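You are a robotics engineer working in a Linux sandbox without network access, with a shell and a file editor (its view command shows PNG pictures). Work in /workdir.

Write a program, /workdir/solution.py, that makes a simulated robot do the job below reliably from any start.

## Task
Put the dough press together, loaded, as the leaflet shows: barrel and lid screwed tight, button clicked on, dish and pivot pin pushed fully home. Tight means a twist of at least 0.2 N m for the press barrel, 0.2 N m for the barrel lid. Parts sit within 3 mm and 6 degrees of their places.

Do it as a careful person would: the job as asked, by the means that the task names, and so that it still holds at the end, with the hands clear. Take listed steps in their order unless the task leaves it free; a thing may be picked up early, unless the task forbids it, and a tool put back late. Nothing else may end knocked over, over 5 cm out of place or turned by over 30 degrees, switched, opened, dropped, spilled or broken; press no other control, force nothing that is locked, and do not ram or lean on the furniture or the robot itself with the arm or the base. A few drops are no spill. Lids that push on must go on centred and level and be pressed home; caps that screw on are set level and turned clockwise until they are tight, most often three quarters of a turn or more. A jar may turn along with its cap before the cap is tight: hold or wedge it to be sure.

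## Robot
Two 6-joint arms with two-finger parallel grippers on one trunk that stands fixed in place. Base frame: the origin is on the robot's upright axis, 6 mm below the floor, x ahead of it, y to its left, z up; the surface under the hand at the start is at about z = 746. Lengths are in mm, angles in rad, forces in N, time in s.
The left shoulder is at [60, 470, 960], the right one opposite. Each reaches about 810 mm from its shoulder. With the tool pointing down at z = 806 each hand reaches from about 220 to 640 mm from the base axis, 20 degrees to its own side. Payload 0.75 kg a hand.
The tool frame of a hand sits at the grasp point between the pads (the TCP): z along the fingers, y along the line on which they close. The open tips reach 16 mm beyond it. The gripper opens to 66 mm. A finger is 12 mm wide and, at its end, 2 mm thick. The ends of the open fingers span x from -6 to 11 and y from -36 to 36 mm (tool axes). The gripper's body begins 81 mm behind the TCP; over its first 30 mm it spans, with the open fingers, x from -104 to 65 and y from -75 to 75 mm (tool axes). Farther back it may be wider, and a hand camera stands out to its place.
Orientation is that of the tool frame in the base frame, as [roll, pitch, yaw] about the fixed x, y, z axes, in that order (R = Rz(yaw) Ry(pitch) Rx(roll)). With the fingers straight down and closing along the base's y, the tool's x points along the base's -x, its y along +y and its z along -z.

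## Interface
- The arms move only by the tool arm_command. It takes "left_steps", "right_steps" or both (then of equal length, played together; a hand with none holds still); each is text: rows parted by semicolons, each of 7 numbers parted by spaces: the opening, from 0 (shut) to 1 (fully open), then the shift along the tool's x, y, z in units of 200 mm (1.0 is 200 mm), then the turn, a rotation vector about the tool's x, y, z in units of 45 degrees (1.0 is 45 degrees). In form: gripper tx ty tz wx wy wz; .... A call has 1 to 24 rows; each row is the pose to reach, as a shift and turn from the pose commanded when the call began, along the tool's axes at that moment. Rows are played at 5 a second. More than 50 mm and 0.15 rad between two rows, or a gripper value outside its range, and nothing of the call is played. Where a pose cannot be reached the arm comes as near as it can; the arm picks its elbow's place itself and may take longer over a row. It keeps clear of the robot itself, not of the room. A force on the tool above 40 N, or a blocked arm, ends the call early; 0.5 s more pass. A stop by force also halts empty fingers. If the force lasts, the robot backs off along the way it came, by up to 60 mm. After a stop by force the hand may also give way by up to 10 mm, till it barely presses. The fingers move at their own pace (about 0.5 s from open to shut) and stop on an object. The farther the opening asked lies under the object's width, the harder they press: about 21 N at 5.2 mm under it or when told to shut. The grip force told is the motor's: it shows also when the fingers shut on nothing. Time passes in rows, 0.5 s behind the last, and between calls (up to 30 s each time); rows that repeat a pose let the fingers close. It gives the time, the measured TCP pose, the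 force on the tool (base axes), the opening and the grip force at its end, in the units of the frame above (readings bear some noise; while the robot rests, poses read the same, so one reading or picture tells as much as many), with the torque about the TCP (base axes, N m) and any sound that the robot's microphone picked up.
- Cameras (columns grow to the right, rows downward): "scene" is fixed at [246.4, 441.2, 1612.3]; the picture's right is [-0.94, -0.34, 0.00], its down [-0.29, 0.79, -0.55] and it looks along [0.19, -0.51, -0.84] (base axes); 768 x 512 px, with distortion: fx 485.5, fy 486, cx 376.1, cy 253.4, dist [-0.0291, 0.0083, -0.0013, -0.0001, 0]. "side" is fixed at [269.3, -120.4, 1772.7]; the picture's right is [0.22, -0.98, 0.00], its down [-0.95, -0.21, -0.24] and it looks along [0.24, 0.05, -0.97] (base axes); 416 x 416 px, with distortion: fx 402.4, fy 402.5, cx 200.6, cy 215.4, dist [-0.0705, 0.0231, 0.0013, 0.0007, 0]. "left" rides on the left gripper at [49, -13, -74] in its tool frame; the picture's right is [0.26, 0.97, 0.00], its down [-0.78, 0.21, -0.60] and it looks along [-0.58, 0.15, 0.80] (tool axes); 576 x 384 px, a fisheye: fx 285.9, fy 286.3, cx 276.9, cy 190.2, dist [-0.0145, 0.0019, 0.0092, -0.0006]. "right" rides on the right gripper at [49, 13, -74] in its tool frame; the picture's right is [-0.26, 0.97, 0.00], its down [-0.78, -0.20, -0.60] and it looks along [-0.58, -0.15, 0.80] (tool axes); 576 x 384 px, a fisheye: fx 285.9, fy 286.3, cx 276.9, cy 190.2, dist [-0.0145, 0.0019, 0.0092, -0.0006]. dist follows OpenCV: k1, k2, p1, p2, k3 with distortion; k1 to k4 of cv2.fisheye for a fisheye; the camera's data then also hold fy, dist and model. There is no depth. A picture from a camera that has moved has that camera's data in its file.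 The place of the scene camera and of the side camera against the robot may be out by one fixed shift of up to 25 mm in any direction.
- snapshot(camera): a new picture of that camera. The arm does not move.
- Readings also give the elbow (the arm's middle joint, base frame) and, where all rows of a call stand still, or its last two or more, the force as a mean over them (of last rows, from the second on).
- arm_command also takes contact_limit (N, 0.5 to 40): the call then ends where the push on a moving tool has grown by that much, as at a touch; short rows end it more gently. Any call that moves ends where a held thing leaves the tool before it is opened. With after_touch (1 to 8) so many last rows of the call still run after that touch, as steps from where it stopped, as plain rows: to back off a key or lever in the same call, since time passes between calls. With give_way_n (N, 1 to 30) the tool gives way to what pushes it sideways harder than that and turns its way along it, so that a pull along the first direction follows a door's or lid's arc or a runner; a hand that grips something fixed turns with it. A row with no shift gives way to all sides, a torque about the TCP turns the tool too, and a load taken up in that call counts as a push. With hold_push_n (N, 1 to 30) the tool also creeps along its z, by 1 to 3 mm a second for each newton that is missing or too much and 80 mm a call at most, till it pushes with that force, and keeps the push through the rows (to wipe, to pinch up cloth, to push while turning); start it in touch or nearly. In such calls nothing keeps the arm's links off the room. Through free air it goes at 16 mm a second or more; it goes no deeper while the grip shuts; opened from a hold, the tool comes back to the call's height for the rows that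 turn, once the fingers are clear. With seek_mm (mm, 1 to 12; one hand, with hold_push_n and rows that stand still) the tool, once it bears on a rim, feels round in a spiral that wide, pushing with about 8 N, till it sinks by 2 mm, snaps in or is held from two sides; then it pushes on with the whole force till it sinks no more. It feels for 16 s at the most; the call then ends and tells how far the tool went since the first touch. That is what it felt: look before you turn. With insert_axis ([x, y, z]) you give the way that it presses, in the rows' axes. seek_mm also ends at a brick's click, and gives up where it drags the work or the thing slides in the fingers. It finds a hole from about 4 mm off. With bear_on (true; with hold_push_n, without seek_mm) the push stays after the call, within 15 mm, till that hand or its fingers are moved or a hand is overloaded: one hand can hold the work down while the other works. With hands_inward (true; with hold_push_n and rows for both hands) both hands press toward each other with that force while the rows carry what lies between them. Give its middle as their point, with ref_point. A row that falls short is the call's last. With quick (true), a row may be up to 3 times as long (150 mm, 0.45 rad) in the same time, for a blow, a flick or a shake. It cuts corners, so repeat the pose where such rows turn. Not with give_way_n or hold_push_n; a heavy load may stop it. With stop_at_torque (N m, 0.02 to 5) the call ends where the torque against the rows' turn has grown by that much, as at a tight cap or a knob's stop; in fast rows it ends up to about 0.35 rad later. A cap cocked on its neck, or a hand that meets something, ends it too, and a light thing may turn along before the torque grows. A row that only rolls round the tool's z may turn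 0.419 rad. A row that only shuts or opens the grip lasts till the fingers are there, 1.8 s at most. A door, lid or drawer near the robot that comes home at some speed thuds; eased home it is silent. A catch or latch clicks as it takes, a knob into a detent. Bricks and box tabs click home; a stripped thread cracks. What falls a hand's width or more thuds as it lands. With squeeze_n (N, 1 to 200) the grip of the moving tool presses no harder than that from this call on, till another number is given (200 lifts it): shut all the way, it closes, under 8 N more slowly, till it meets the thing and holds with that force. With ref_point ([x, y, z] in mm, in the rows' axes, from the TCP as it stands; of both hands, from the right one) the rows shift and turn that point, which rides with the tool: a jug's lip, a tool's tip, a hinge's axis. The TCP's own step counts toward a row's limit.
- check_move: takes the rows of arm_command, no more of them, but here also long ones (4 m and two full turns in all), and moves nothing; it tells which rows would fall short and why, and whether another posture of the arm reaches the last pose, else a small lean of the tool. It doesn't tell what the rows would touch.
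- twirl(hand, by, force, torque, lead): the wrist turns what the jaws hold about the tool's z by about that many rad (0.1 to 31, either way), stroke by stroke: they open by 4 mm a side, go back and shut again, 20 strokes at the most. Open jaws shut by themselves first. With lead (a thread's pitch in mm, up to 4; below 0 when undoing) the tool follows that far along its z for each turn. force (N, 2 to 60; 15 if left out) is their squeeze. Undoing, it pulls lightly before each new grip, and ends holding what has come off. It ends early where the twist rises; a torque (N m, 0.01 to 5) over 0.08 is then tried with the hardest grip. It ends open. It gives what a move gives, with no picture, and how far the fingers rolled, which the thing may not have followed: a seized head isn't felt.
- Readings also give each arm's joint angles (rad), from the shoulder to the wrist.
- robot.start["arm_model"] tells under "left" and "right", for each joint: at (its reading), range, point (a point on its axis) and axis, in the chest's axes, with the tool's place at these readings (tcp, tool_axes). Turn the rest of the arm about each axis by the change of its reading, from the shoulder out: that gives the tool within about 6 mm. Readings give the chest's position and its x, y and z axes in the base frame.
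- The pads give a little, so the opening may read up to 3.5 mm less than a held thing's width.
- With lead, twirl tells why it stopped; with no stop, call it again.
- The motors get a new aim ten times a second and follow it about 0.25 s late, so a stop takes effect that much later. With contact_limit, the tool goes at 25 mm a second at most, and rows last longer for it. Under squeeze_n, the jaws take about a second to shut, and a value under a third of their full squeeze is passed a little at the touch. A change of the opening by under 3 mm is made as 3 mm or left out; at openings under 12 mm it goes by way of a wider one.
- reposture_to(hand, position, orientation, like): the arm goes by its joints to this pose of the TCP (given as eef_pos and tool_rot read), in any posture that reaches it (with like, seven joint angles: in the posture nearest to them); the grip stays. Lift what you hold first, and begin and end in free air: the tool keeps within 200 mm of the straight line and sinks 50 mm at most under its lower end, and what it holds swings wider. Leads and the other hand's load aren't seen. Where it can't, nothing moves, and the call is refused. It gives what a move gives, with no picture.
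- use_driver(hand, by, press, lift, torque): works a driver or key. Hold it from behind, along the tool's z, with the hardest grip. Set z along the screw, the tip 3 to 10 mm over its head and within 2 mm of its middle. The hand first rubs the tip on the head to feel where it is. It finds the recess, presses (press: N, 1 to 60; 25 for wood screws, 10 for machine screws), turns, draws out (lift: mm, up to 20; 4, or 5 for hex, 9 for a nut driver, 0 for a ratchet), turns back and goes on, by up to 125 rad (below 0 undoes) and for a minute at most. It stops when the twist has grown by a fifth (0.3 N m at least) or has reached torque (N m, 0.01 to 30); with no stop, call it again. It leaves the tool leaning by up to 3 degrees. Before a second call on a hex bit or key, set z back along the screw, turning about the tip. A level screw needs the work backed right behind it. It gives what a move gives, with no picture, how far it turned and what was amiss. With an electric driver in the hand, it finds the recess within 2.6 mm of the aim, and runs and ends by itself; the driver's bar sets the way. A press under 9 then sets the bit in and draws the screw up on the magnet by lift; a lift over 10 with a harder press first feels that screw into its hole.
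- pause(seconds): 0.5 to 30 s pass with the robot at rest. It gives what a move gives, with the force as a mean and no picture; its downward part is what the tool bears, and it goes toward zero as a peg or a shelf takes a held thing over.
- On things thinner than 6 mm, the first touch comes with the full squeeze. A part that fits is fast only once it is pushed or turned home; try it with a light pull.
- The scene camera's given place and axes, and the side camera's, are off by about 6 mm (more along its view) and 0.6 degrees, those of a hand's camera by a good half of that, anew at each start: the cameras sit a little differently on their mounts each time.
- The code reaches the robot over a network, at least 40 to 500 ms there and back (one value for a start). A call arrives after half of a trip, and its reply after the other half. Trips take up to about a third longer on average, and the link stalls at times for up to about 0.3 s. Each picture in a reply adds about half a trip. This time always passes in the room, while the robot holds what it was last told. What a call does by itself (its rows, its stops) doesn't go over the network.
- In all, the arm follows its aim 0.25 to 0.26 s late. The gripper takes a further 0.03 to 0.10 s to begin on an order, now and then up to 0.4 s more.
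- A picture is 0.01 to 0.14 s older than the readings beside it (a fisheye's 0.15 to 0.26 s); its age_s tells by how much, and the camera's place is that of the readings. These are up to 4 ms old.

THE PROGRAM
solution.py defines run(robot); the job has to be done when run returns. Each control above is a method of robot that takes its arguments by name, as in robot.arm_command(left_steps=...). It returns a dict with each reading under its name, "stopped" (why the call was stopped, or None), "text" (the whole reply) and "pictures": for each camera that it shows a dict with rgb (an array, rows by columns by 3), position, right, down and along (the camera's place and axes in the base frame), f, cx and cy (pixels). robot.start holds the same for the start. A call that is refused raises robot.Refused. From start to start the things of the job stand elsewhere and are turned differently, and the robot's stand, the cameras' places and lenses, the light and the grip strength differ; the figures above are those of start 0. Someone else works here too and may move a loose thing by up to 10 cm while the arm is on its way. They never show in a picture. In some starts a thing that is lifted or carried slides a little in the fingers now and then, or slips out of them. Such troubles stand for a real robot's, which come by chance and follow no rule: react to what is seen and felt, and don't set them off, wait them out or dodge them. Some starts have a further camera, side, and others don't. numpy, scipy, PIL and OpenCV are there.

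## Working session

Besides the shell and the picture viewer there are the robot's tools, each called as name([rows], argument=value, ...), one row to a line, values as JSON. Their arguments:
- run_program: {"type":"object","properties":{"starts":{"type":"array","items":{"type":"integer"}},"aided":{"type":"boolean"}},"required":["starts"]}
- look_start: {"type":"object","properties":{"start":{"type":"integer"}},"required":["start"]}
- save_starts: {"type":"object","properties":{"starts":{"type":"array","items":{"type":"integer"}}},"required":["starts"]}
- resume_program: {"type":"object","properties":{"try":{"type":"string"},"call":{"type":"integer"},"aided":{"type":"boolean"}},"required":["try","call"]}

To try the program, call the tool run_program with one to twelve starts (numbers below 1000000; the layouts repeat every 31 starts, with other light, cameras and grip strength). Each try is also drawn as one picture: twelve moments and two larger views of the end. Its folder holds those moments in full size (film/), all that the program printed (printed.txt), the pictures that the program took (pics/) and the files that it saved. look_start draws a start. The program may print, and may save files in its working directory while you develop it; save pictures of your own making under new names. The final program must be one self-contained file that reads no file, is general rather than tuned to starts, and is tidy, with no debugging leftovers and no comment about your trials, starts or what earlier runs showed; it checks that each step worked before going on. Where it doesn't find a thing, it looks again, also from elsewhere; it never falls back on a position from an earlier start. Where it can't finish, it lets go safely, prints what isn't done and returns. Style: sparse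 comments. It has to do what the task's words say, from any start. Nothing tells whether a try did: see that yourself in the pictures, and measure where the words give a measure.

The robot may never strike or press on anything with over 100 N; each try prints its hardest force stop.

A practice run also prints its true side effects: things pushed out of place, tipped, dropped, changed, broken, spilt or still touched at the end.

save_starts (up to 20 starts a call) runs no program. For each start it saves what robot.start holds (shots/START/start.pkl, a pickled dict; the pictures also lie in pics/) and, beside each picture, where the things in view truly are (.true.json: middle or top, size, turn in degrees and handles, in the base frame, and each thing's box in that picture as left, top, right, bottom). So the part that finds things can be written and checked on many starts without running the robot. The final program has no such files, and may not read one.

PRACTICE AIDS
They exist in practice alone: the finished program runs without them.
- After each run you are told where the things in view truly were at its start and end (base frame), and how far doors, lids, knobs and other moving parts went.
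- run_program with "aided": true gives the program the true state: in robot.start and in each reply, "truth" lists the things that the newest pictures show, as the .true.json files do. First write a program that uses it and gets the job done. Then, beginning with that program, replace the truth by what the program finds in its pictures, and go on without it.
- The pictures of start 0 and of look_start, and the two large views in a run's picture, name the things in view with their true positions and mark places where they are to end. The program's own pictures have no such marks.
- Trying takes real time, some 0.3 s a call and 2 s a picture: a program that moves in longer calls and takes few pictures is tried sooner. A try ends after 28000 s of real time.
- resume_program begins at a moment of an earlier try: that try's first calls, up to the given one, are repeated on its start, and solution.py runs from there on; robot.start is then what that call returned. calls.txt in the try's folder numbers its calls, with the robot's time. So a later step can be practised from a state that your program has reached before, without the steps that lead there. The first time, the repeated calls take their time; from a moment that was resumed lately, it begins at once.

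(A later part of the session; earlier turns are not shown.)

```bash
cd /workdir && cat src/d_track.py src/e_arm.py src/f_calibration.py
```

```text
# ---------------------------------------------------------------- fitting shapes to pictures

def tint_of(name, colours):
    """How much the colours look like the tint; about 1 for a clear case."""
    r, g, b = colours[..., 0], colours[..., 1], colours[..., 2]
    total = r + g + b + 24
    red = 4 * (r - g - .7 * abs(g - b)) / total
    if name == 'red':
        return red
    if name == 'steel':
        return -red
    if name == 'gold':
        return 4 * (g - b) / total - .3 * np.maximum(red, 0) - 4 * np.maximum(g - r, 0) / total
    if name == 'wood':
        return 4 * (r - b) / total
    if name == 'green':
        return (6 * g - 4 * r - 2 * b) / total
    if name == 'white':
        return 1.5 * np.log(total) - 2 * abs(r - b) / total
    if name == 'black':
        return -np.log(total) - 3 * abs(r - b) / total
    return -np.log(total)


class Picture:
    def __init__(self, data):
        self.data, self.size = data, np.array(data['rgb'].shape[1::-1])
        self.image = cv2.GaussianBlur(data['rgb'].astype(np.float32), (0, 0), .6)
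        u, _, v = np.linalg.svd(np.c_[data['right'], data['down'], data['along']])
        self.pose = frame(u @ v, data['position'])
        self.focal, self.tints = data['f'], {}

    def project(self, points):
        """Pixels of points given in the camera's frame."""
        x, y, z, k = points[..., 0], points[..., 1], points[..., 2], self.data.get('dist', [0] * 5)
        if self.data.get('model') == 'fisheye':
            r = np.hypot(x, y) + 1e-9
            angle = np.minimum(np.arctan2(r, z), 1.6)
            s = angle ** 2
            scale = angle * (1 + s * (k[0] + s * (k[1] + s * (k[2] + s * k[3])))) / r
            a, b = x * scale, y * scale
        else:
            x, y = x / np.maximum(z, 1), y / np.maximum(z, 1)
            s = np.minimum(x * x + y * y, 2)
            scale = 1 + s * (k[0] + s * (k[1] + s * k[4]))
            a = x * scale + 2 * k[2] * x * y + k[3] * (s + 2 * x * x)
            b = y * scale + 2 * k[3] * x * y + k[2] * (s + 2 * y * y)
        return np.stack([self.focal * a + self.data['cx'], self.data.get('fy', self.focal) * b + self.data['cy']], -1)

    def inside(self, pixels, margin=4):
        within = ((pixels > margin) & (pixels < self.size - 1 - margin)).all(-1)
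        if self.data.get('model') == 'fisheye':
            within &= norm(pixels - [self.data['cx'], self.data['cy']], axis=-1) < 1.03 * self.focal - margin
        return within

    def colours(self, pixels):
        pixels = pixels.astype(np.float32)
        return cv2.remap(self.image, pixels[..., 0], pixels[..., 1], cv2.INTER_CUBIC, borderMode=cv2.BORDER_REPLICATE)

    def tint(self, name):
        if name not in self.tints:
            self.tints[name] = tint_of(name, self.image)
        return self.tints[name]

    def agreement(self, pixels, normals, kinds, reach):
        """For many outlines at once: how well the picture changes across each, judged reach pixels to either side."""
        total, worth = np.zeros(len(pixels)), 0
        for kind in set(kinds):
            rows, tint = kinds == kind, self.tint(kind)
            aside = normals[rows] * (min(reach, 1.8) if kind == 'hole' else reach)
            inner, outer = (cv2.remap(tint, (pixels[:, rows] + side * aside).astype(np.float32), None, cv2.INTER_LINEAR,
                                      borderMode=cv2.BORDER_REPLICATE) for side in (-1, 1))
            change, weight = inner - outer, {'crease': .25, 'grey': .6}.get(kind, 1)
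            change = abs(change) if weight < 1 else change
            total += weight * (np.maximum(change, -.1) / (abs(change) + .25) * self.inside(pixels[:, rows])).sum(1)
            worth += weight * rows.sum()
        return total / worth


def hidden(points, blockers, margin=-.8):
    """Which points lie behind a blocker; all in the camera's frame."""
    covered, reach = np.zeros(len(points), bool), norm(points, axis=1)
    for shape, pose in blockers:
        covered |= hits(shape, inv(pose)[:3, 3], points @ pose[:3, :3], margin).min(0) < 1 - 3 / reach
    return covered


class Outline:
    """The visible edge points of a shape at a pose in the camera's frame."""

    def __init__(self, picture, shape, pose, blockers=(), step=None):
        eye = inv(pose)[:3, 3]
        step = step or np.clip(norm(eye) / 60, 1.5, 3.1)
        found = [(*edge, np.full(len(edge[0]), i)) for i, solid in enumerate(shape) for edge in solid.edges(eye, step)]
        points, along, away, owner = (np.concatenate(column) for column in zip(*found))
        rays = points - eye
        reach = norm(rays, axis=1)
        outward = unit(np.cross(rays, along))
        outward *= np.where((outward * away).sum(1) < 0, -1, 1)[:, None]
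        tints = np.array([solid.tint for solid in shape] + ['none'])
        aside = outward * reach[:, None] * .004
        outer, inner = hits(shape, eye, rays + aside), hits(shape, eye, rays - aside)
        beyond = tints[np.where(np.isfinite(outer.min(0)), outer.argmin(0), -1)]
        alike = beyond == tints[owner]
        seam = alike & (outer.argmin(0) != inner.argmin(0))
        seam &= np.maximum(abs(outer.min(0) - 1), abs(inner.min(0) - 1)) * reach < 4
        pixels = picture.project(place(pose, points))
        tangent = picture.project(place(pose, points + along)) - pixels
        normal = unit(tangent[:, ::-1] * [1, -1])
        normal *= np.sign(((picture.project(place(pose, points + outward)) - pixels) * normal).sum(1))[:, None]
        keep = ~seam & (hits(shape, eye, rays, .35).min(0) > 1 - 1.2 / reach)
        keep &= norm(tangent, axis=1) > .12 * picture.focal / reach
        whole = keep.sum()
        keep &= picture.inside(pixels) & ~hidden(place(pose, points), blockers)
        self.share, self.keep = keep.sum() / max(whole, 1), keep
        self.points, self.pixels, self.normal = points[keep], pixels[keep], normal[keep]
        self.kind, self.owner = np.where(alike, 'crease', tints[owner])[keep], owner[keep]

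    def evidence(self, picture, reach):
        """Offsets along each normal, with the contrast and the edge's plausibility there."""
        offsets = np.arange(-reach - 2, reach + 2.1, .5)
        line = self.pixels[:, None] + self.normal[:, None] * offsets[None, :, None]
        tangent = (self.normal[:, ::-1] * [1, -1])[:, None] * np.where(self.kind == 'hole', .4, 1)[:, None, None]
        profile = sum(picture.colours(line + tangent * k) for k in (-1, 0, 1)) / 3
        contrast = norm(profile[:, 5:-3] - profile[:, 3:-5], axis=2)
        weight = contrast / (contrast + 8)
        for kind in set(self.kind):
            rows = self.kind == kind
            if kind in ('crease', 'grey'):
                weight[rows] *= .5
            else:
                tint = tint_of(kind, profile[rows])
                weight[rows] *= np.clip((tint[:, :-8] - tint[:, 8:]) / .4, 0, 1)
        return offsets[4:-4], contrast, weight

    def candidates(self, picture, reach):
        offsets, contrast, weight = self.evidence(picture, reach)
        a, b, c = contrast[:, :-2], contrast[:, 1:-1], contrast[:, 2:]
        where = offsets[1:-1] + .25 * (a - c) / np.minimum(a - 2 * b + c, -1e-6)
        weight = np.where((b > a) & (b >= c) & (b > 2.5), weight[:, 1:-1], 0)
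        best = np.argsort(-weight, axis=1)[:, :3]
        return np.take_along_axis(where, best, 1), np.take_along_axis(weight, best, 1)


FINE = ((6, 2.5), (4, 1.2), (3, .8))


class Guess:
    """A shape's likely pose in the camera's frame, with its spread (mm, degrees) about a basis fixed in the shape."""

    def __init__(self, shape, pose, spread, basis=np.eye(4), blockers=()):
        self.shape, self.pose, self.basis, self.blockers = shape, pose, basis, blockers
        self.spread = np.array(spread, float) * [1, 1, 1, 1.75, 1.75, 1.75]

    def moved(self, pose, amount):
        return pose @ self.basis @ twist(amount * TWIST_UNITS) @ inv(self.basis)


class Fit:
    """Moves a shape till its edges lie on the picture's.

    info weighs a twist of the result; score is the share of edge points that found their edge.
    """

    def __init__(self, picture, guess, start=None, stages=FINE):
        prior = np.diag(1 / guess.spread ** 2)
        self.pose, self.info = guess.pose if start is None else start, prior * 0
        self.score = self.merit = self.count = 0
        for reach, width in stages:
            self.outline = line = Outline(picture, guess.shape, self.pose, guess.blockers)
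            if len(line.points) < 12:
                return
            where, weight = line.candidates(picture, reach)
            rows = np.arange(len(where))

            def offset(T):
                return ((picture.project(place(T, line.points)) - line.pixels) * line.normal).sum(1)

            slope = np.array([offset(guess.moved(self.pose, d * .01)) * 100 for d in np.eye(6)]).T
            for _ in range(5):
                miss = where - offset(self.pose)[:, None]
                trust = weight / (1 + (miss / width) ** 2) ** 2
                self.miss, self.trust = miss[rows, trust.argmax(1)], trust.max(1)
                self.info = slope.T @ (slope * self.trust[:, None]) / width ** 2
                drift = untwist(inv(guess.pose @ guess.basis) @ self.pose @ guess.basis) / TWIST_UNITS
                pull = slope.T @ (self.trust * self.miss) / width ** 2 - prior @ drift
                self.pose = guess.moved(self.pose, np.linalg.solve(self.info + prior, pull))
        good = (abs(self.miss) < 1.2) & (self.trust > .08)
        worth = np.where(line.kind == 'crease', .3, 1)
        self.count, self.score = good.sum(), good @ worth / worth.sum()
        self.merit = (worth * np.sqrt(self.trust)).sum() / (worth.sum() + 10)


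def search(picture, guess, tries=1500):
    """Draws poses from the guess, narrows in on those whose outline suits the picture, and fits the best."""
    random, leaders, width, best = np.random.default_rng(0), np.zeros((1, 6)), 1.2 * guess.spread, guess.pose
    for stage in range(5):
        line = Outline(picture, guess.shape, best, guess.blockers)
        if len(line.points) < 12:
            break
        some = random.permutation(len(line.points))[:160]
        amounts = leaders[random.integers(len(leaders), size=tries)] + random.normal(size=(tries, 6)) * width
        amounts[:len(leaders)] = leaders
        turns = Rotation.from_rotvec(amounts[:, 3:] / 100).as_matrix()
        points = place(inv(guess.basis), line.points[some]) @ turns.transpose(0, 2, 1) + amounts[:, None, :3]
        pixels = picture.project(place(guess.pose @ guess.basis, points).astype(np.float32))
        scale = picture.focal / norm(best[:3, 3]) * norm(np.r_[width[:3], width[3:] / 100 * points.std((0, 1)).max()])
        scores = picture.agreement(pixels, line.normal[some], line.kind[some], np.clip(scale / 5, 1.3, 9))
        scores -= .002 * ((amounts / guess.spread) ** 2).sum(1)
        order = np.argsort(-scores)
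        leaders, ranked = amounts[order[:25]], pixels[order[:25]]
        best, width, tries = guess.moved(guess.pose, leaders[0]), width * .45, 700
        if scale < 2.5:
            break
    starts = [best]
    if stage:
        apart = np.flatnonzero(norm(ranked - ranked[0], axis=2).mean(1) > 2.5)
        starts += [guess.moved(guess.pose, leaders[i]) for i in apart[:1]]
    return max((Fit(picture, guess, start) for start in starts), key=lambda fit: fit.merit)
# ---------------------------------------------------------------- one arm

LOWEST = np.array([-3, -1.75, .36, -3, -1.78, -3])
HIGHEST = np.array([3, 1.19, 3, 3, 2.14, 3])
FLANGE = shift(199.7) @ ry(np.pi / 2)
# Rough masses along the arm: the link that carries each, its place there, its weight in N.
WEIGHTS = ((1, (30, 0, 150), 8), (2, (150, 0, 0), 9), (3, (0, 0, 0), 3), (5, (75, 0, 8), 8))
DEAD_BAND = np.array([2.1, 6.8, 5.8, 2.7, 2.9, 2.7])
SAG, SLACK = np.array([0, -2.53, 0, -13, -7, 0]), np.array([0, -1.8, -5.9, 0, 0, 0])


def aimed(point, azimuth, tilt, roll=0.):
    """A tool pose that points down, then leans by tilt to point along the azimuth."""
    return frame(rz(azimuth) @ ry(np.pi - tilt) @ rz(roll), point)


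class Arm:
    """Joint vectors are in the motors' terms; poses are true ones, as far as calibrated."""

    def __init__(self, robot, side):
        self.robot, self.side, self.sign = robot, side, 1 if side == 'right' else -1
        self.shoulder = np.array([60, -470. * self.sign, 960])
        self.errors = np.zeros(16)
        self.opening, self.held, self.hold = OPEN, None, None
        self.take(robot.start)
        self.order = self.aim = self.q
        self.sense, self.bias, self.free = np.zeros(6), np.zeros((2, 6)), True
        picture = Picture(robot.start['pictures'][side])
        self.mount = inv(self.links(self.q)[-1]) @ picture.pose

    def links(self, q):
        chain = [frame(rz(q[0]), self.shoulder)]
        for step in (ry(q[1]), frame(ry(q[2] - np.pi / 2), (59.55, 0, 300)), frame(rx(q[3]), (300, 0, 0)),
                     ry(q[4]), rx(q[5]), FLANGE):
            chain.append(chain[-1] @ step)
        return chain

    def loads(self, q):
        """Gravity's torque on each joint in N m."""
        chain = np.array(self.links(q))
        axes = chain[range(6), :3, (2, 1, 1, 0, 1, 0)]
        torque = np.zeros(6)
        for link, spot, weight in WEIGHTS:
            arm = place(chain[link], spot) - chain[:link + 1, :3, 3]
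            torque[:link + 1] += weight / 1000 * (arm[:, 0] * axes[:link + 1, 1] - arm[:, 1] * axes[:link + 1, 0])
        return torque

    def bend(self, q, errors):
        return .01 * (errors[:6] + np.r_[0, errors[6:10], 0] * self.loads(q))

    def tool(self, q=None, errors=None):
        q, errors = self.q if q is None else q, self.errors if errors is None else errors
        return self.links(q + self.bend(q, errors))[-1] @ twist(errors[10:] * TWIST_UNITS)

    def camera(self, q=None):
        return self.tool(q) @ self.mount

    def inverse(self, pose, near=None):
        """Joint angles for a pose of the ideal arm, elbow up; None beyond its reach."""
        wrist = pose[:3, 3] - 199.7 * pose[:3, 2] - self.shoulder
        upper, offset = np.hypot(59.55, 300), np.arctan2(59.55, 300)
        cosine = (wrist @ wrist - upper ** 2 - 300 ** 2) / (600 * upper)
        if abs(cosine) > 1:
            return None
        elbow, waist = np.arccos(cosine), np.arctan2(wrist[1], wrist[0])
        pitch = np.arctan2(norm(wrist[:2]), wrist[2]) - np.arctan2(300 * np.sin(elbow), upper + 300 * cosine) - offset
        M = (rz(waist) @ ry(pitch + elbow + offset - np.pi / 2)).T @ pose @ ry(-np.pi / 2)
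        both = [np.array([waist, pitch, elbow + offset, np.arctan2(s * M[1, 0], -s * M[2, 0]),
                          s * np.arccos(np.clip(M[0, 0], -1, 1)), np.arctan2(s * M[0, 1], s * M[0, 2])]) for s in (1, -1)]
        return both[0] if near is None else min(both, key=lambda q: abs(q - near).sum())

    def solve(self, pose):
        """Joint angles that bring the true tool to the pose; None where that cannot be."""
        q = self.inverse(pose @ inv(twist(self.errors[10:] * TWIST_UNITS)))
        if q is None:
            return None
        q = q - self.bend(q - .01 * self.errors[:6], self.errors)
        return q if ((q > LOWEST) & (q < HIGHEST)).all() and q[4] > .2 else None

    def bearing(self, point):
        return np.arctan2(point[1] - self.shoulder[1], point[0] - self.shoulder[0])

    def take(self, reply):
        def reading(name):
            return np.array(reply[f'{self.side}_{name}'], float)

        q = np.delete(reading('joint angles'), 2) * [self.sign, 1, 1, self.sign, 1, self.sign]
        finer = self.inverse(frame(Rotation.from_euler('xyz', reading('tool_rot')).as_matrix(), reading('eef_pos')), q)
        self.q = finer if finer is not None and abs(finer - q).max() < .003 else q
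        self.width, self.force, self.moment = float(reading('gripper_width')), reading('contact_force'), reading('moment')
        self.reply = reply  #D

    def restart(self, q):
        """Goes to the joint angles by an absolute order, on which the relative rows then build."""
        pose = self.links(q)[-1]
        like = np.insert(q * [self.sign, 1, 1, self.sign, 1, self.sign], 2, 0)
        self.take(self.robot.reposture_to(hand=self.side, position=pose[:3, 3].tolist(), like=like.tolist(),
                                          orientation=Rotation.from_matrix(pose[:3, :3]).as_euler('xyz').tolist()))
        self.order, self.aim, self.sense, self.free = q, self.q, np.zeros(6), True

    def send(self, orders, **options):
        """Plays joint orders as rows, adding rows in between where they lie too far apart."""
        rows, last = [], self.order
        for order in orders:
            for count in itertools.count(1):
                poses = [self.links(q)[-1] for q in np.linspace(last, order, count + 1)]
                steps = np.array([untwist(inv(a) @ b) for a, b in zip(poses, poses[1:])])
                if norm(steps[:, :3], axis=1).max() < 47 and norm(steps[:, 3:], axis=1).max() < .145:
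                    break
            rows += zip(np.linspace(last, order, count + 1)[1:], poses[1:])
            last = order
        for first in range(0, len(rows), 24):
            part, origin = rows[first:first + 24], inv(self.links(self.order)[-1])
            table = [np.r_[self.opening / OPEN, untwist(origin @ pose) / np.repeat([200, np.pi / 4], 3)] for _, pose in part]
            text = ';'.join(' '.join(f'{value:.6f}' for value in row) for row in table)
            before = self.q  #D
            reply = self.robot.arm_command(**{self.side + '_steps': text}, **options)
            self.take(reply)
            self.order = part[-1][0]
            LOG.append(('move', self.side, before, np.array([o for o, _ in part]), self.q, {k: v for k, v in reply.items() if k != 'pictures'}))  #D
            if reply['stopped'] or 'out of reach' in reply['text']:
                note('STOP', reply['text'][:500])  #D
                self.restart(self.q + self.lag(self.q, np.zeros(6)))
                raise Trouble(f'the {self.side} arm stopped: {reply["stopped"] or "out of reach"}')

    def lag(self, q, sense):
        """How far each joint stays behind its order, for the sense in which it last moved."""
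        loads = self.loads(q)
        band = DEAD_BAND + [0, 1.41 * abs(loads[1]), 0, 0, 0, 0]
        return (band * sense + SAG * loads + SLACK) / 1000 + (self.bias[0] * (1 - sense) + self.bias[1] * (1 + sense)) / 2

    def follow(self, path, learn=0., **options):
        """Runs through joint vectors, leading each joint by its lag; in free air it learns from what is left."""
        orders, last = [], self.q if self.free else self.aim
        for q in path:
            moves = abs(q - last) > np.array([.6, 2, 1.5, 1.5, 1.5, 2]) / 1000
            self.sense = np.where(moves, np.sign(q - last), self.sense)
            last = np.where(moves, q, last)
            orders.append(q + self.lag(q, self.sense))
        self.aim, self.free = path[-1], learn > 0
        self.send(orders + orders[-1:], **options)
        share = np.array([self.sense <= 0, self.sense >= 0]) * .7 + .3
        self.bias = np.clip(self.bias + learn * share * np.clip(self.aim - self.q, -.01, .01), -.02, .02)

    def line(self, start, end, pace):
        """Joint vectors along a straight line, pace mm apart; None where it leaves the reach."""
        length = max(norm(end[:3, 3] - start[:3, 3]), 100 * norm(untwist(inv(start) @ end)[3:]))
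        path = [self.solve(between(start, end, t)) for t in np.linspace(0, 1, 2 + int(length / pace))[1:]]
        return None if any(q is None for q in path) or abs(np.diff([self.aim] + path, axis=0)).max() > 1 else path

    def glide(self, pose, pace=8, learn=0.):
        """Goes straight to the pose, and tells by how much the tool misses it."""
        path = self.line(self.tool(self.q if self.free else self.aim), pose, pace)
        if path is None:
            raise Trouble(f'a pose is beyond the {self.side} arm')
        self.follow(path, learn)
        miss = self.tool()[:3, 3] - pose[:3, 3]
        note('glide', self.side, pose[:3, 3], 'miss', miss, deg(untwist(self.tool() @ inv(pose))[3:]), 'F', self.force, self.moment, 'w', self.width, sound(self.reply))  #D
        return miss

    def grip(self, opening, squeeze=200):
        self.opening = opening
        self.send([self.order] * (3 if opening else 5 if squeeze > 30 else 12), squeeze_n=squeeze)
        note('grip', self.side, opening, self.width, self.reply[self.side + '_finger_force'], sound(self.reply))  #D

    def relax(self):
        """Takes back whatever the arm pushes or pulls with."""
        self.aim, self.free = self.q, True
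        self.send([self.q + self.lag(self.q, self.sense * .6)])
# ---------------------------------------------------------------- calibration

def find_mount(arm, picture):
    """Places the hand camera against the fingers, whose edges show in its picture."""
    guess = Guess(finger_edges(arm.width), inv(arm.mount), (3, 3, 3, 1, 1, 1))
    fit = Fit(picture, guess, stages=((45, 30), (30, 15), (22, 11), (12, 5)) + FINE)
    if fit.score > .6:
        arm.mount = inv(fit.pose)
    return fit.score > .6


class Calibration:
    """A Kalman filter over both arms' errors and the stand's x, y, z and heading."""

    def __init__(self, arms, stand):
        one_arm = np.r_[2, 2, 2, 5, 5, 5, .1, .2, 1.5, 1.5, 1.5, 1, 1.5, .4, .4, .4]
        self.arms, self.state = arms, np.r_[np.zeros(32), stand[:3, 3], 100 * heading(stand)]
        self.covariance = np.diag(np.r_[one_arm, one_arm, 25, 25, 15, 10] ** 2)

    def stand(self, state=None):
        x, y, z, yaw = (self.state if state is None else state)[32:]
        return shift(x, y, z) @ rz(yaw / 100)

    def disturb(self, spread, turn, motion=np.eye(4)):
        moved = motion @ self.stand()
        self.state[[32, 33, 35]] = moved[0, 3], moved[1, 3], 100 * heading(moved)
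        self.covariance[[32, 33, 35], [32, 33, 35]] += spread ** 2, spread ** 2, (100 * turn) ** 2

    def update(self, arm, fit):
        """Takes in the stand's pose as the arm's camera sees it now, unless that is far too unlikely."""
        own = np.arange(16) + 16 * self.arms.index(arm)
        used, seen = np.r_[own, 32:36], inv(fit.pose)
        eye = shift(*seen[:3, 3])

        def miss(state):
            return untwist(seen @ inv(arm.tool(errors=state[own]) @ arm.mount) @ self.stand(state)) / TWIST_UNITS

        carry = np.array([untwist(eye @ twist(d * TWIST_UNITS * .01) @ inv(eye)) * 100 / TWIST_UNITS for d in np.eye(6)]).T
        noise = 6 * inv(fit.info + np.eye(6) * 1e-4) + carry @ np.diag([.6, .6, .6, .15, .15, .15]) ** 2 @ carry.T
        state = self.state
        for _ in range(3):
            here, slope = miss(state), np.zeros((6, 36))
            for i in used:
                slope[:, i] = (miss(state + np.eye(36)[i] * .01) - here) * 100
            weight = inv(slope @ self.covariance @ slope.T + noise)
            surprise = slope @ (state - self.state) - here
            gain = self.covariance @ slope.T @ weight
            state = self.state + gain @ surprise
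        self.surprise = surprise @ weight @ surprise  #D
        if surprise @ weight @ surprise > 150:
            return False
        self.state, self.covariance = state, (np.eye(36) - gain @ slope) @ self.covariance
        for i, each in enumerate(self.arms):
            each.errors = state[16 * i:16 * i + 16]
        return True
```

```bash
cd /workdir && cat src/h_bench.py src/i_sight.py src/j_handling.py
```

```text
# ---------------------------------------------------------------- the workplace and moving about in it

PLATFORM = Box('none', (-300, 179), (-700, 700), (0, 838))


class Bench:
    """Where things are: loose ones in the base frame, fitted ones in the stand's."""

    def __init__(self, robot):
        self.robot, self.loose, self.fitted = robot, {}, {}
        self.arms = self.left, self.right = [Arm(robot, side) for side in ('left', 'right')]
        self.calibration = None

    @property
    def stand(self):
        return self.calibration.stand()

    @property
    def table(self):
        return self.calibration.state[34]

    def poses(self, without=()):
        stand = self.stand
        poses = {STAND: stand, **self.loose, **{thing: stand @ pose for thing, pose in self.fitted.items()}}
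        return {thing: pose for thing, pose in poses.items() if thing not in without}

    def other(self, arm):
        return self.arms[1 - self.arms.index(arm)]

    def clearance(self, arm, q, opening, poses, touched=(), floor=None, tips=True):
        """The least gap between the arm and the things; the fingers may come close to the touched ones."""
        tool, chain = arm.tool(q), arm.links(q)
        fingers, palm = place(tool, finger_points(opening, tips)), place(tool, PALM_POINTS)
        forearm = np.linspace(chain[2][:3, 3], chain[3][:3, 3], 10)
        gaps = [palm[:, 2].min() - self.table - 12, PLATFORM.gap(palm).min() + 5, PLATFORM.gap(fingers).min() + 12]
        if floor is not None:
            if arm.held:
                fingers = np.r_[fingers, place(tool @ arm.hold, arm.held.points)]
            gaps.append(fingers[:, 2].min() - self.table - floor)
        for thing, pose in poses.items():
            gaps.append(thing.gap(pose, palm if thing in touched else np.r_[palm, fingers], 30))
            if thing.radius > 90:
                gaps.append(thing.gap(pose, forearm, 70) - 35)
        return min(gaps)

    def route(self, arm, goal):
        """Joint vectors to pass on the way to the goal, as low as keeps clear of everything."""
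        poses = {**self.poses(), HAND: self.other(arm).tool()}

        def room(q):
            return self.clearance(arm, q, max(arm.width, arm.opening), poses, floor=15)

        def raised(q, up, back, side):
            return np.clip(q + [side, -up - back, 1.7 * back, 0, up - .7 * back, 0], np.r_[LOWEST[:4], .25, -3], HIGHEST)

        need = min(14, room(arm.q) - 1.5, room(goal) - 1.5)
        lifts = [(0, 0, 0), (.1, 0, 0), (.2, 0, 0), (.35, 0, 0), (.1, .3, 0), (.3, .3, 0), (.5, .2, 0)]
        lifts += [(up, back, side) for up, back in ((.03, 0), (.12, .1), (.25, .2)) for side in (-.15, .15)]
        starts, ends = ([raised(q, *lift) for lift in lifts] for q in (arm.q, goal))

        def free(a, b):
            samples = np.linspace(a, b, 2 + int(abs(b - a) @ [40, 40, 25, 14, 14, 8]))
            return all(room(q) > need for first in range(4) for q in samples[first::4])

        leave, arrive = functools.cache(lambda i: free(arm.q, starts[i])), functools.cache(lambda i: free(ends[i], goal))
        for i, j in sorted(itertools.product(range(len(lifts)), repeat=2), key=lambda pair: np.abs([lifts[k] for k in pair]).sum()):
            if leave(i) and arrive(j) and free(starts[i], ends[j]):
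                return [starts[i]] * (i > 0) + [ends[j]] * (j > 0) + [goal]
        raise Trouble(f'no free way for the {arm.side} arm')

    def travel(self, arm, pose, alone=True):
        goal = arm.solve(pose)
        if goal is None:
            raise Trouble(f'a pose is beyond the {arm.side} arm')
        if alone:
            self.park(self.other(arm))
        *corners, goal = self.route(arm, goal)
        before = ([arm.q] + corners)[-1]
        ease = (before - goal) * min(.5, .1 / (abs(before - goal) * [2, 2, 2, 1, 1, .5] + 1e-6).max())
        arm.free = True
        arm.follow([q for q in corners for _ in range(2)] + [goal + ease, goal + ease / 3, goal], learn=.2)
        note('travel', arm.side, pose[:3, 3], 'q', goal, 'vias', len(corners), 'miss', arm.tool()[:3, 3] - pose[:3, 3], 'w', arm.width, sound(arm.reply))  #D

    def park(self, arm):
        """Swings the arm out to its own side."""
        if arm.q[0] * arm.sign > .25:
            self.travel(arm, aimed((380, -440 * arm.sign, self.table + 230), 0, rad(10)), alone=False)
# ---------------------------------------------------------------- measuring with the hand cameras

class View:
    """A new picture from an arm's camera."""

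    def __init__(self, bench, arm):
        self.bench, self.arm, self.camera = bench, arm, arm.camera()
        self.picture = Picture(bench.robot.snapshot(camera=arm.side)['pictures'][arm.side])
        self.hand = [(finger_solids(arm.width), inv(arm.mount))]
        self.fits = []  #D
        LOG.append(('snap', arm.side, CALLS[0], dict(self.picture.data), arm.q, arm.width, arm.mount, self.camera, self.fits, dict(TRUTH)))  #D

    def blockers(self, without):
        arm, back = self.arm, inv(self.camera)
        held = [(arm.held.shape, inv(arm.mount) @ arm.hold)] if arm.held else []
        return self.hand + held + [(thing.shape, back @ pose) for thing, pose in self.bench.poses(without).items()]

    def find(self, shape, pose, spread, basis=np.eye(4), without=(), wide=True):
        """Fits the shape near a pose; the fit's world is where it was found."""
        guess = Guess(shape, inv(self.camera) @ pose, spread, basis, self.blockers(without))
        fit = search(self.picture, guess) if wide else Fit(self.picture, guess)
        fit.world = self.camera @ fit.pose
        self.fits.append(record(fit))  #D
        note('  fit', [t.name for t in without][:1], 'score', fit.score, 'n', fit.count, 'moved', fit.world[:3, 3] - pose[:3, 3], deg(untwist(fit.world @ inv(pose))[3:]))  #D
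        return fit

    def find_press(self, spread, wide=True):
        """Fits the stand together with what is fitted to it."""
        fitted = self.bench.fitted
        shape = STAND.shape + [solid for thing in fitted if thing in (BARREL, LID) for solid in placed(thing.shape, fitted[thing])]
        return self.find(shape, self.bench.stand, spread, shift(20, 0, 60), [STAND] + [t for t in fitted if t in (BARREL, LID)], wide)

    def find_held(self, spread=(2.5, .7, 2.5, 1.5, 5, 1.5)):
        """Measures how the held thing sits in the fingers."""
        arm = self.arm
        guess = Guess(arm.held.shape, inv(arm.mount) @ arm.hold, spread, inv(arm.hold) @ PAD, self.hand)
        fit = search(self.picture, guess)
        self.fits.append(record(fit))  #D
        change = untwist(inv(PAD) @ arm.mount @ fit.pose @ inv(arm.hold) @ PAD)  #D
        note('  held', arm.held.name, 'score', fit.score, 'n', fit.count, 'moved', change[:3], deg(change[3:]))  #D
        if fit.score > .45:
            arm.hold = arm.mount @ fit.pose
        return fit


def gazing(arm, point, azimuth, tilt, distance, roll=0.):
    """A tool pose from which the camera sees the point beyond the fingertips."""
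    tool = aimed((0, 0, 0), arm.bearing(point) + rad(azimuth), rad(tilt), rad(roll))
    return frame(tool, point - place(tool @ arm.mount @ rx(rad(15)), UP * distance))


def view_from(bench, arm, pose, room=15):
    """Takes a picture from the tool pose, if there is room for the arm."""
    q = arm.solve(pose)
    if q is None or bench.clearance(arm, q, OPEN, bench.poses(), floor=30) < room:
        return None
    if not arm.held:
        arm.opening = OPEN
    bench.travel(arm, pose)
    return View(bench, arm)


STAND_GAZES = ((0, 45, 300, 0), (35, 40, 280, 0), (-35, 40, 280, 0), (0, 15, 330, 60), (0, 20, 330, -60),
               (20, 60, 260, -40), (-20, 60, 260, 40))


def measure_stand(bench, arm, count, spread=20):
    """Looks at the stand from several sides; this also calibrates the arm."""
    taken = 0
    for gaze in STAND_GAZES:
        view = view_from(bench, arm, gazing(arm, place(bench.stand, (25, 0, 70)), *gaze), 28)
        if view:
            fit = view.find_press(np.array([1, 1, 1, .25, .25, .4]) * (spread if taken < 2 else 6))
            taken += bool(fit.score > .45 and bench.calibration.update(arm, fit))
            note('  calibration', getattr(bench.calibration, 'surprise', 0.), arm.errors, bench.calibration.state[32:])  #D
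        if taken == count:
            break
    return taken


def find_loose(view, thing, spread=6):
    """Measures a thing that lies near where it is thought to."""
    bench, shape, without = view.bench, thing.shape, [thing]
    if thing is PIN:
        shape, without = shape + placed(CRADLE.shape, inv(PIN.rest)), [PIN, CRADLE]
    turning = 25 if thing is DIE else .1 if thing.twins is SPINS else 1.2 * spread
    pose = bench.loose[thing]
    fit = view.find(shape, pose, (spread, spread, 2, .4, .4, turning), frame(pose.T, 0), without)
    if fit.score > .5 and fit.count > 20:
        bench.loose[thing] = frame(rz(heading(fit.world @ inv(pose))) @ pose, fit.world[:3, 3])
        return True
    return False
# ---------------------------------------------------------------- picking up and setting down

HOVER = 45


def above(tool, height=HOVER):
    """The tool pose raised along its pads."""
    return shift(*unit(UP - tool[:3, 1] * tool[2, 1]) * height) @ tool


def strain(arm, tool):
    """How awkward the pose is for the arm; infinite without a margin to its limits."""
    q = arm.solve(tool)
    if q is None or q[2] < .58 or q[4] < .28 or abs(q[5]) > 2.85:
        return np.inf
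    over = np.maximum([.95 - q[2], .6 - q[4], abs(q[3]) - .8, abs(q[5]) - 2.3], 0)
    return lean(tool[:3, 2], -UP) ** 2 + 8 * tool[2, 1] ** 2 + over ** 2 @ [6, 5, 1, 2] + .05 * abs(q[5])


def best_tool(bench, arm, thing, grasp, poses, way=None):
    """The cheapest tool pose for the grasp, with the thing in any of the poses; way gives further poses to pass."""
    obstacles, options, best = bench.poses([thing]), [], (np.inf, None)
    for pose in poses:
        tool = pose @ grasp
        if tool[2, 2] < -.4 and abs(tool[2, 1]) < .55 and norm(tool[:3, 3] - 200 * tool[:3, 2] - arm.shoulder) < 605:
            tools = [tool] + (way(tool) if way else [above(tool)])
            options.append((max(strain(arm, each) for each in tools), tools, pose))
    for cost, tools, pose in sorted(options, key=lambda option: option[0]):
        if cost >= best[0]:
            break
        touched = [thing, *bench.fitted] + {DOUGH: [SAUCER], PIN: [CRADLE]}.get(thing, [])
        gap = min(bench.clearance(arm, arm.solve(each), thing.opening, {**obstacles, thing: pose}, touched, tips=not way) for each in tools)
        cost += 2 * max(1 - gap / 16, 0) ** 2
        if gap > 3 and cost < best[0]:
            best = cost, tools[0]
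    return best


def grips(bench, thing, pose):
    """All ways to take the thing at the pose, as cost, arm, grasp and tool pose."""
    found = []
    for arm, (grasp, extra) in itertools.product(bench.arms, thing.grasps):
        cost, tool = best_tool(bench, arm, thing, grasp, [pose @ twin for twin in thing.twins])
        if tool is not None:
            found.append((cost + extra, arm, grasp, tool))
    return sorted(found, key=lambda grip: grip[0])


def pick(bench, thing, arm, grasp, tool):
    """Looks closely, grips and lifts."""
    planned = bench.loose[thing]
    arm.opening = OPEN
    bench.travel(arm, above(tool))
    if not find_loose(View(bench, arm), thing):
        raise Trouble(f'the {thing.name} is not where it was')
    pose = bench.loose[thing]
    tool = (shift(*pose[:3, 3] - planned[:3, 3]) if thing.twins is SPINS else pose @ inv(planned)) @ tool
    arm.opening = thing.opening
    arm.glide(above(tool, HOVER - 8), 4, .6)
    arm.glide(above(tool, 8), 8, .6)
    arm.glide(tool, 4, .1)
    arm.grip(0, thing.squeeze)
    if abs(arm.width - thing.width) > 5:
        release(bench, arm, thing)
        raise Trouble(f'the grip missed the {thing.name}')
    arm.held, arm.hold, arm.grasp = thing, inv(grasp), grasp
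    if thing is DIE:
        arm.hold = arm.hold @ rz(heading(inv(tool @ arm.hold) @ pose))
    del bench.loose[thing]
    arm.glide(above(tool), 10, .5)
    View(bench, arm).find_held()


def release(bench, arm, thing, height=HOVER):
    """Eases off, opens and draws back."""
    arm.relax()
    arm.grip(min(OPEN, max(thing.opening, arm.width + 8)))
    arm.held = None
    for reach in (height, .6 * height, .3 * height):
        if arm.solve(above(arm.tool(), reach)) is not None:
            return arm.glide(above(arm.tool(), reach), 10, .3)


def footprint_gap(thing, pose, points):
    """How far the points lie from the thing, seen from above."""
    planes = ConvexHull(place(pose, thing.points)[:, :2]).equations
    return (points[..., :2] @ planes[:, :2].T + planes[:, 2]).max(-1)


def free_spots(bench, thing, rest, zones):
    """Poses on the table, with the room around each, where the thing keeps clear of the others and of the zones."""
    grid = np.array(list(itertools.product(range(250, 620, 15), range(-300, 400, 15), [bench.table])))
    spots = []
    for spin in SPINS[::2] if thing.radius > 50 else SPINS[:1]:
        corners = place(spin @ rest, thing.points)
        points = grid[:, None] + corners[np.unique((corners[:, :2] / 10).round(), axis=0, return_index=True)[1]]
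        room = np.min([footprint_gap(*each, points).min(1) for each in [*bench.poses([thing, STAND]).items(), *zones]], axis=0)
        inside = (points[..., :2] @ bench.ground[:, :2].T + bench.ground[:, 2]).max((1, 2)) < 10
        spots += [(shift(*middle) @ spin @ rest, gap) for middle, gap in zip(grid[inside], room[inside]) if gap > 14]
    return spots


def set_aside(bench, thing, zones, towards, useful=None):
    """Moves a thing to a free spot near a point, from which it can be taken up again."""
    rest = shift(z=38) if thing is BARREL else thing.rest
    spots = free_spots(bench, thing, rest, zones)
    spots.sort(key=lambda spot: norm(spot[0][:2, 3] - towards) + 5 * max(38 - spot[1], 0))
    takes, tried = grips(bench, thing, bench.loose[thing]), []
    for spot, _ in spots:
        if len(tried) > 150 or any(norm(spot[:3, 3] - each[:3, 3]) < 28 and np.allclose(spot[:3, :3], each[:3, :3]) for each in tried):
            continue
        tried.append(spot)
        plans = []
        for cost, arm, grasp, tool in takes[:10]:
            more, goal = best_tool(bench, arm, thing, grasp, [spot @ twin for twin in thing.twins])
            if goal is not None:
                plans.append((cost + more, arm, grasp, tool, goal))
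        if plans and any(useful is None or useful(*grip[1:3]) for grip in grips(bench, thing, spot)):
            _, arm, grasp, tool, goal = min(plans, key=lambda plan: plan[0])
            note('ASIDE', thing.name, arm.side, tool[:3, 3], '->', spot[:3, 3], 'tried', len(tried))  #D
            pick(bench, thing, arm, grasp, tool)
            return set_down(bench, arm, goal @ inv(grasp))
    raise Trouble(f'no place to move the {thing.name} to')


def carrying(arm, pose):
    """The tool pose that brings the held thing to the pose."""
    return pose @ rz(heading(arm.grasp @ arm.hold) if len(arm.held.twins) >= len(SPINS) else 0) @ inv(arm.hold)


def set_down(bench, arm, pose):
    thing = arm.held
    tool = carrying(arm, pose)
    bench.travel(arm, shift(z=HOVER) @ tool)
    arm.glide(shift(z=8) @ tool, 10, .6)
    for depth in (3, 6, 9):
        if arm.glide(shift(z=-depth) @ tool, 3)[2] > 1.5:
            break
    bench.loose[thing] = pose
    release(bench, arm, thing)
```

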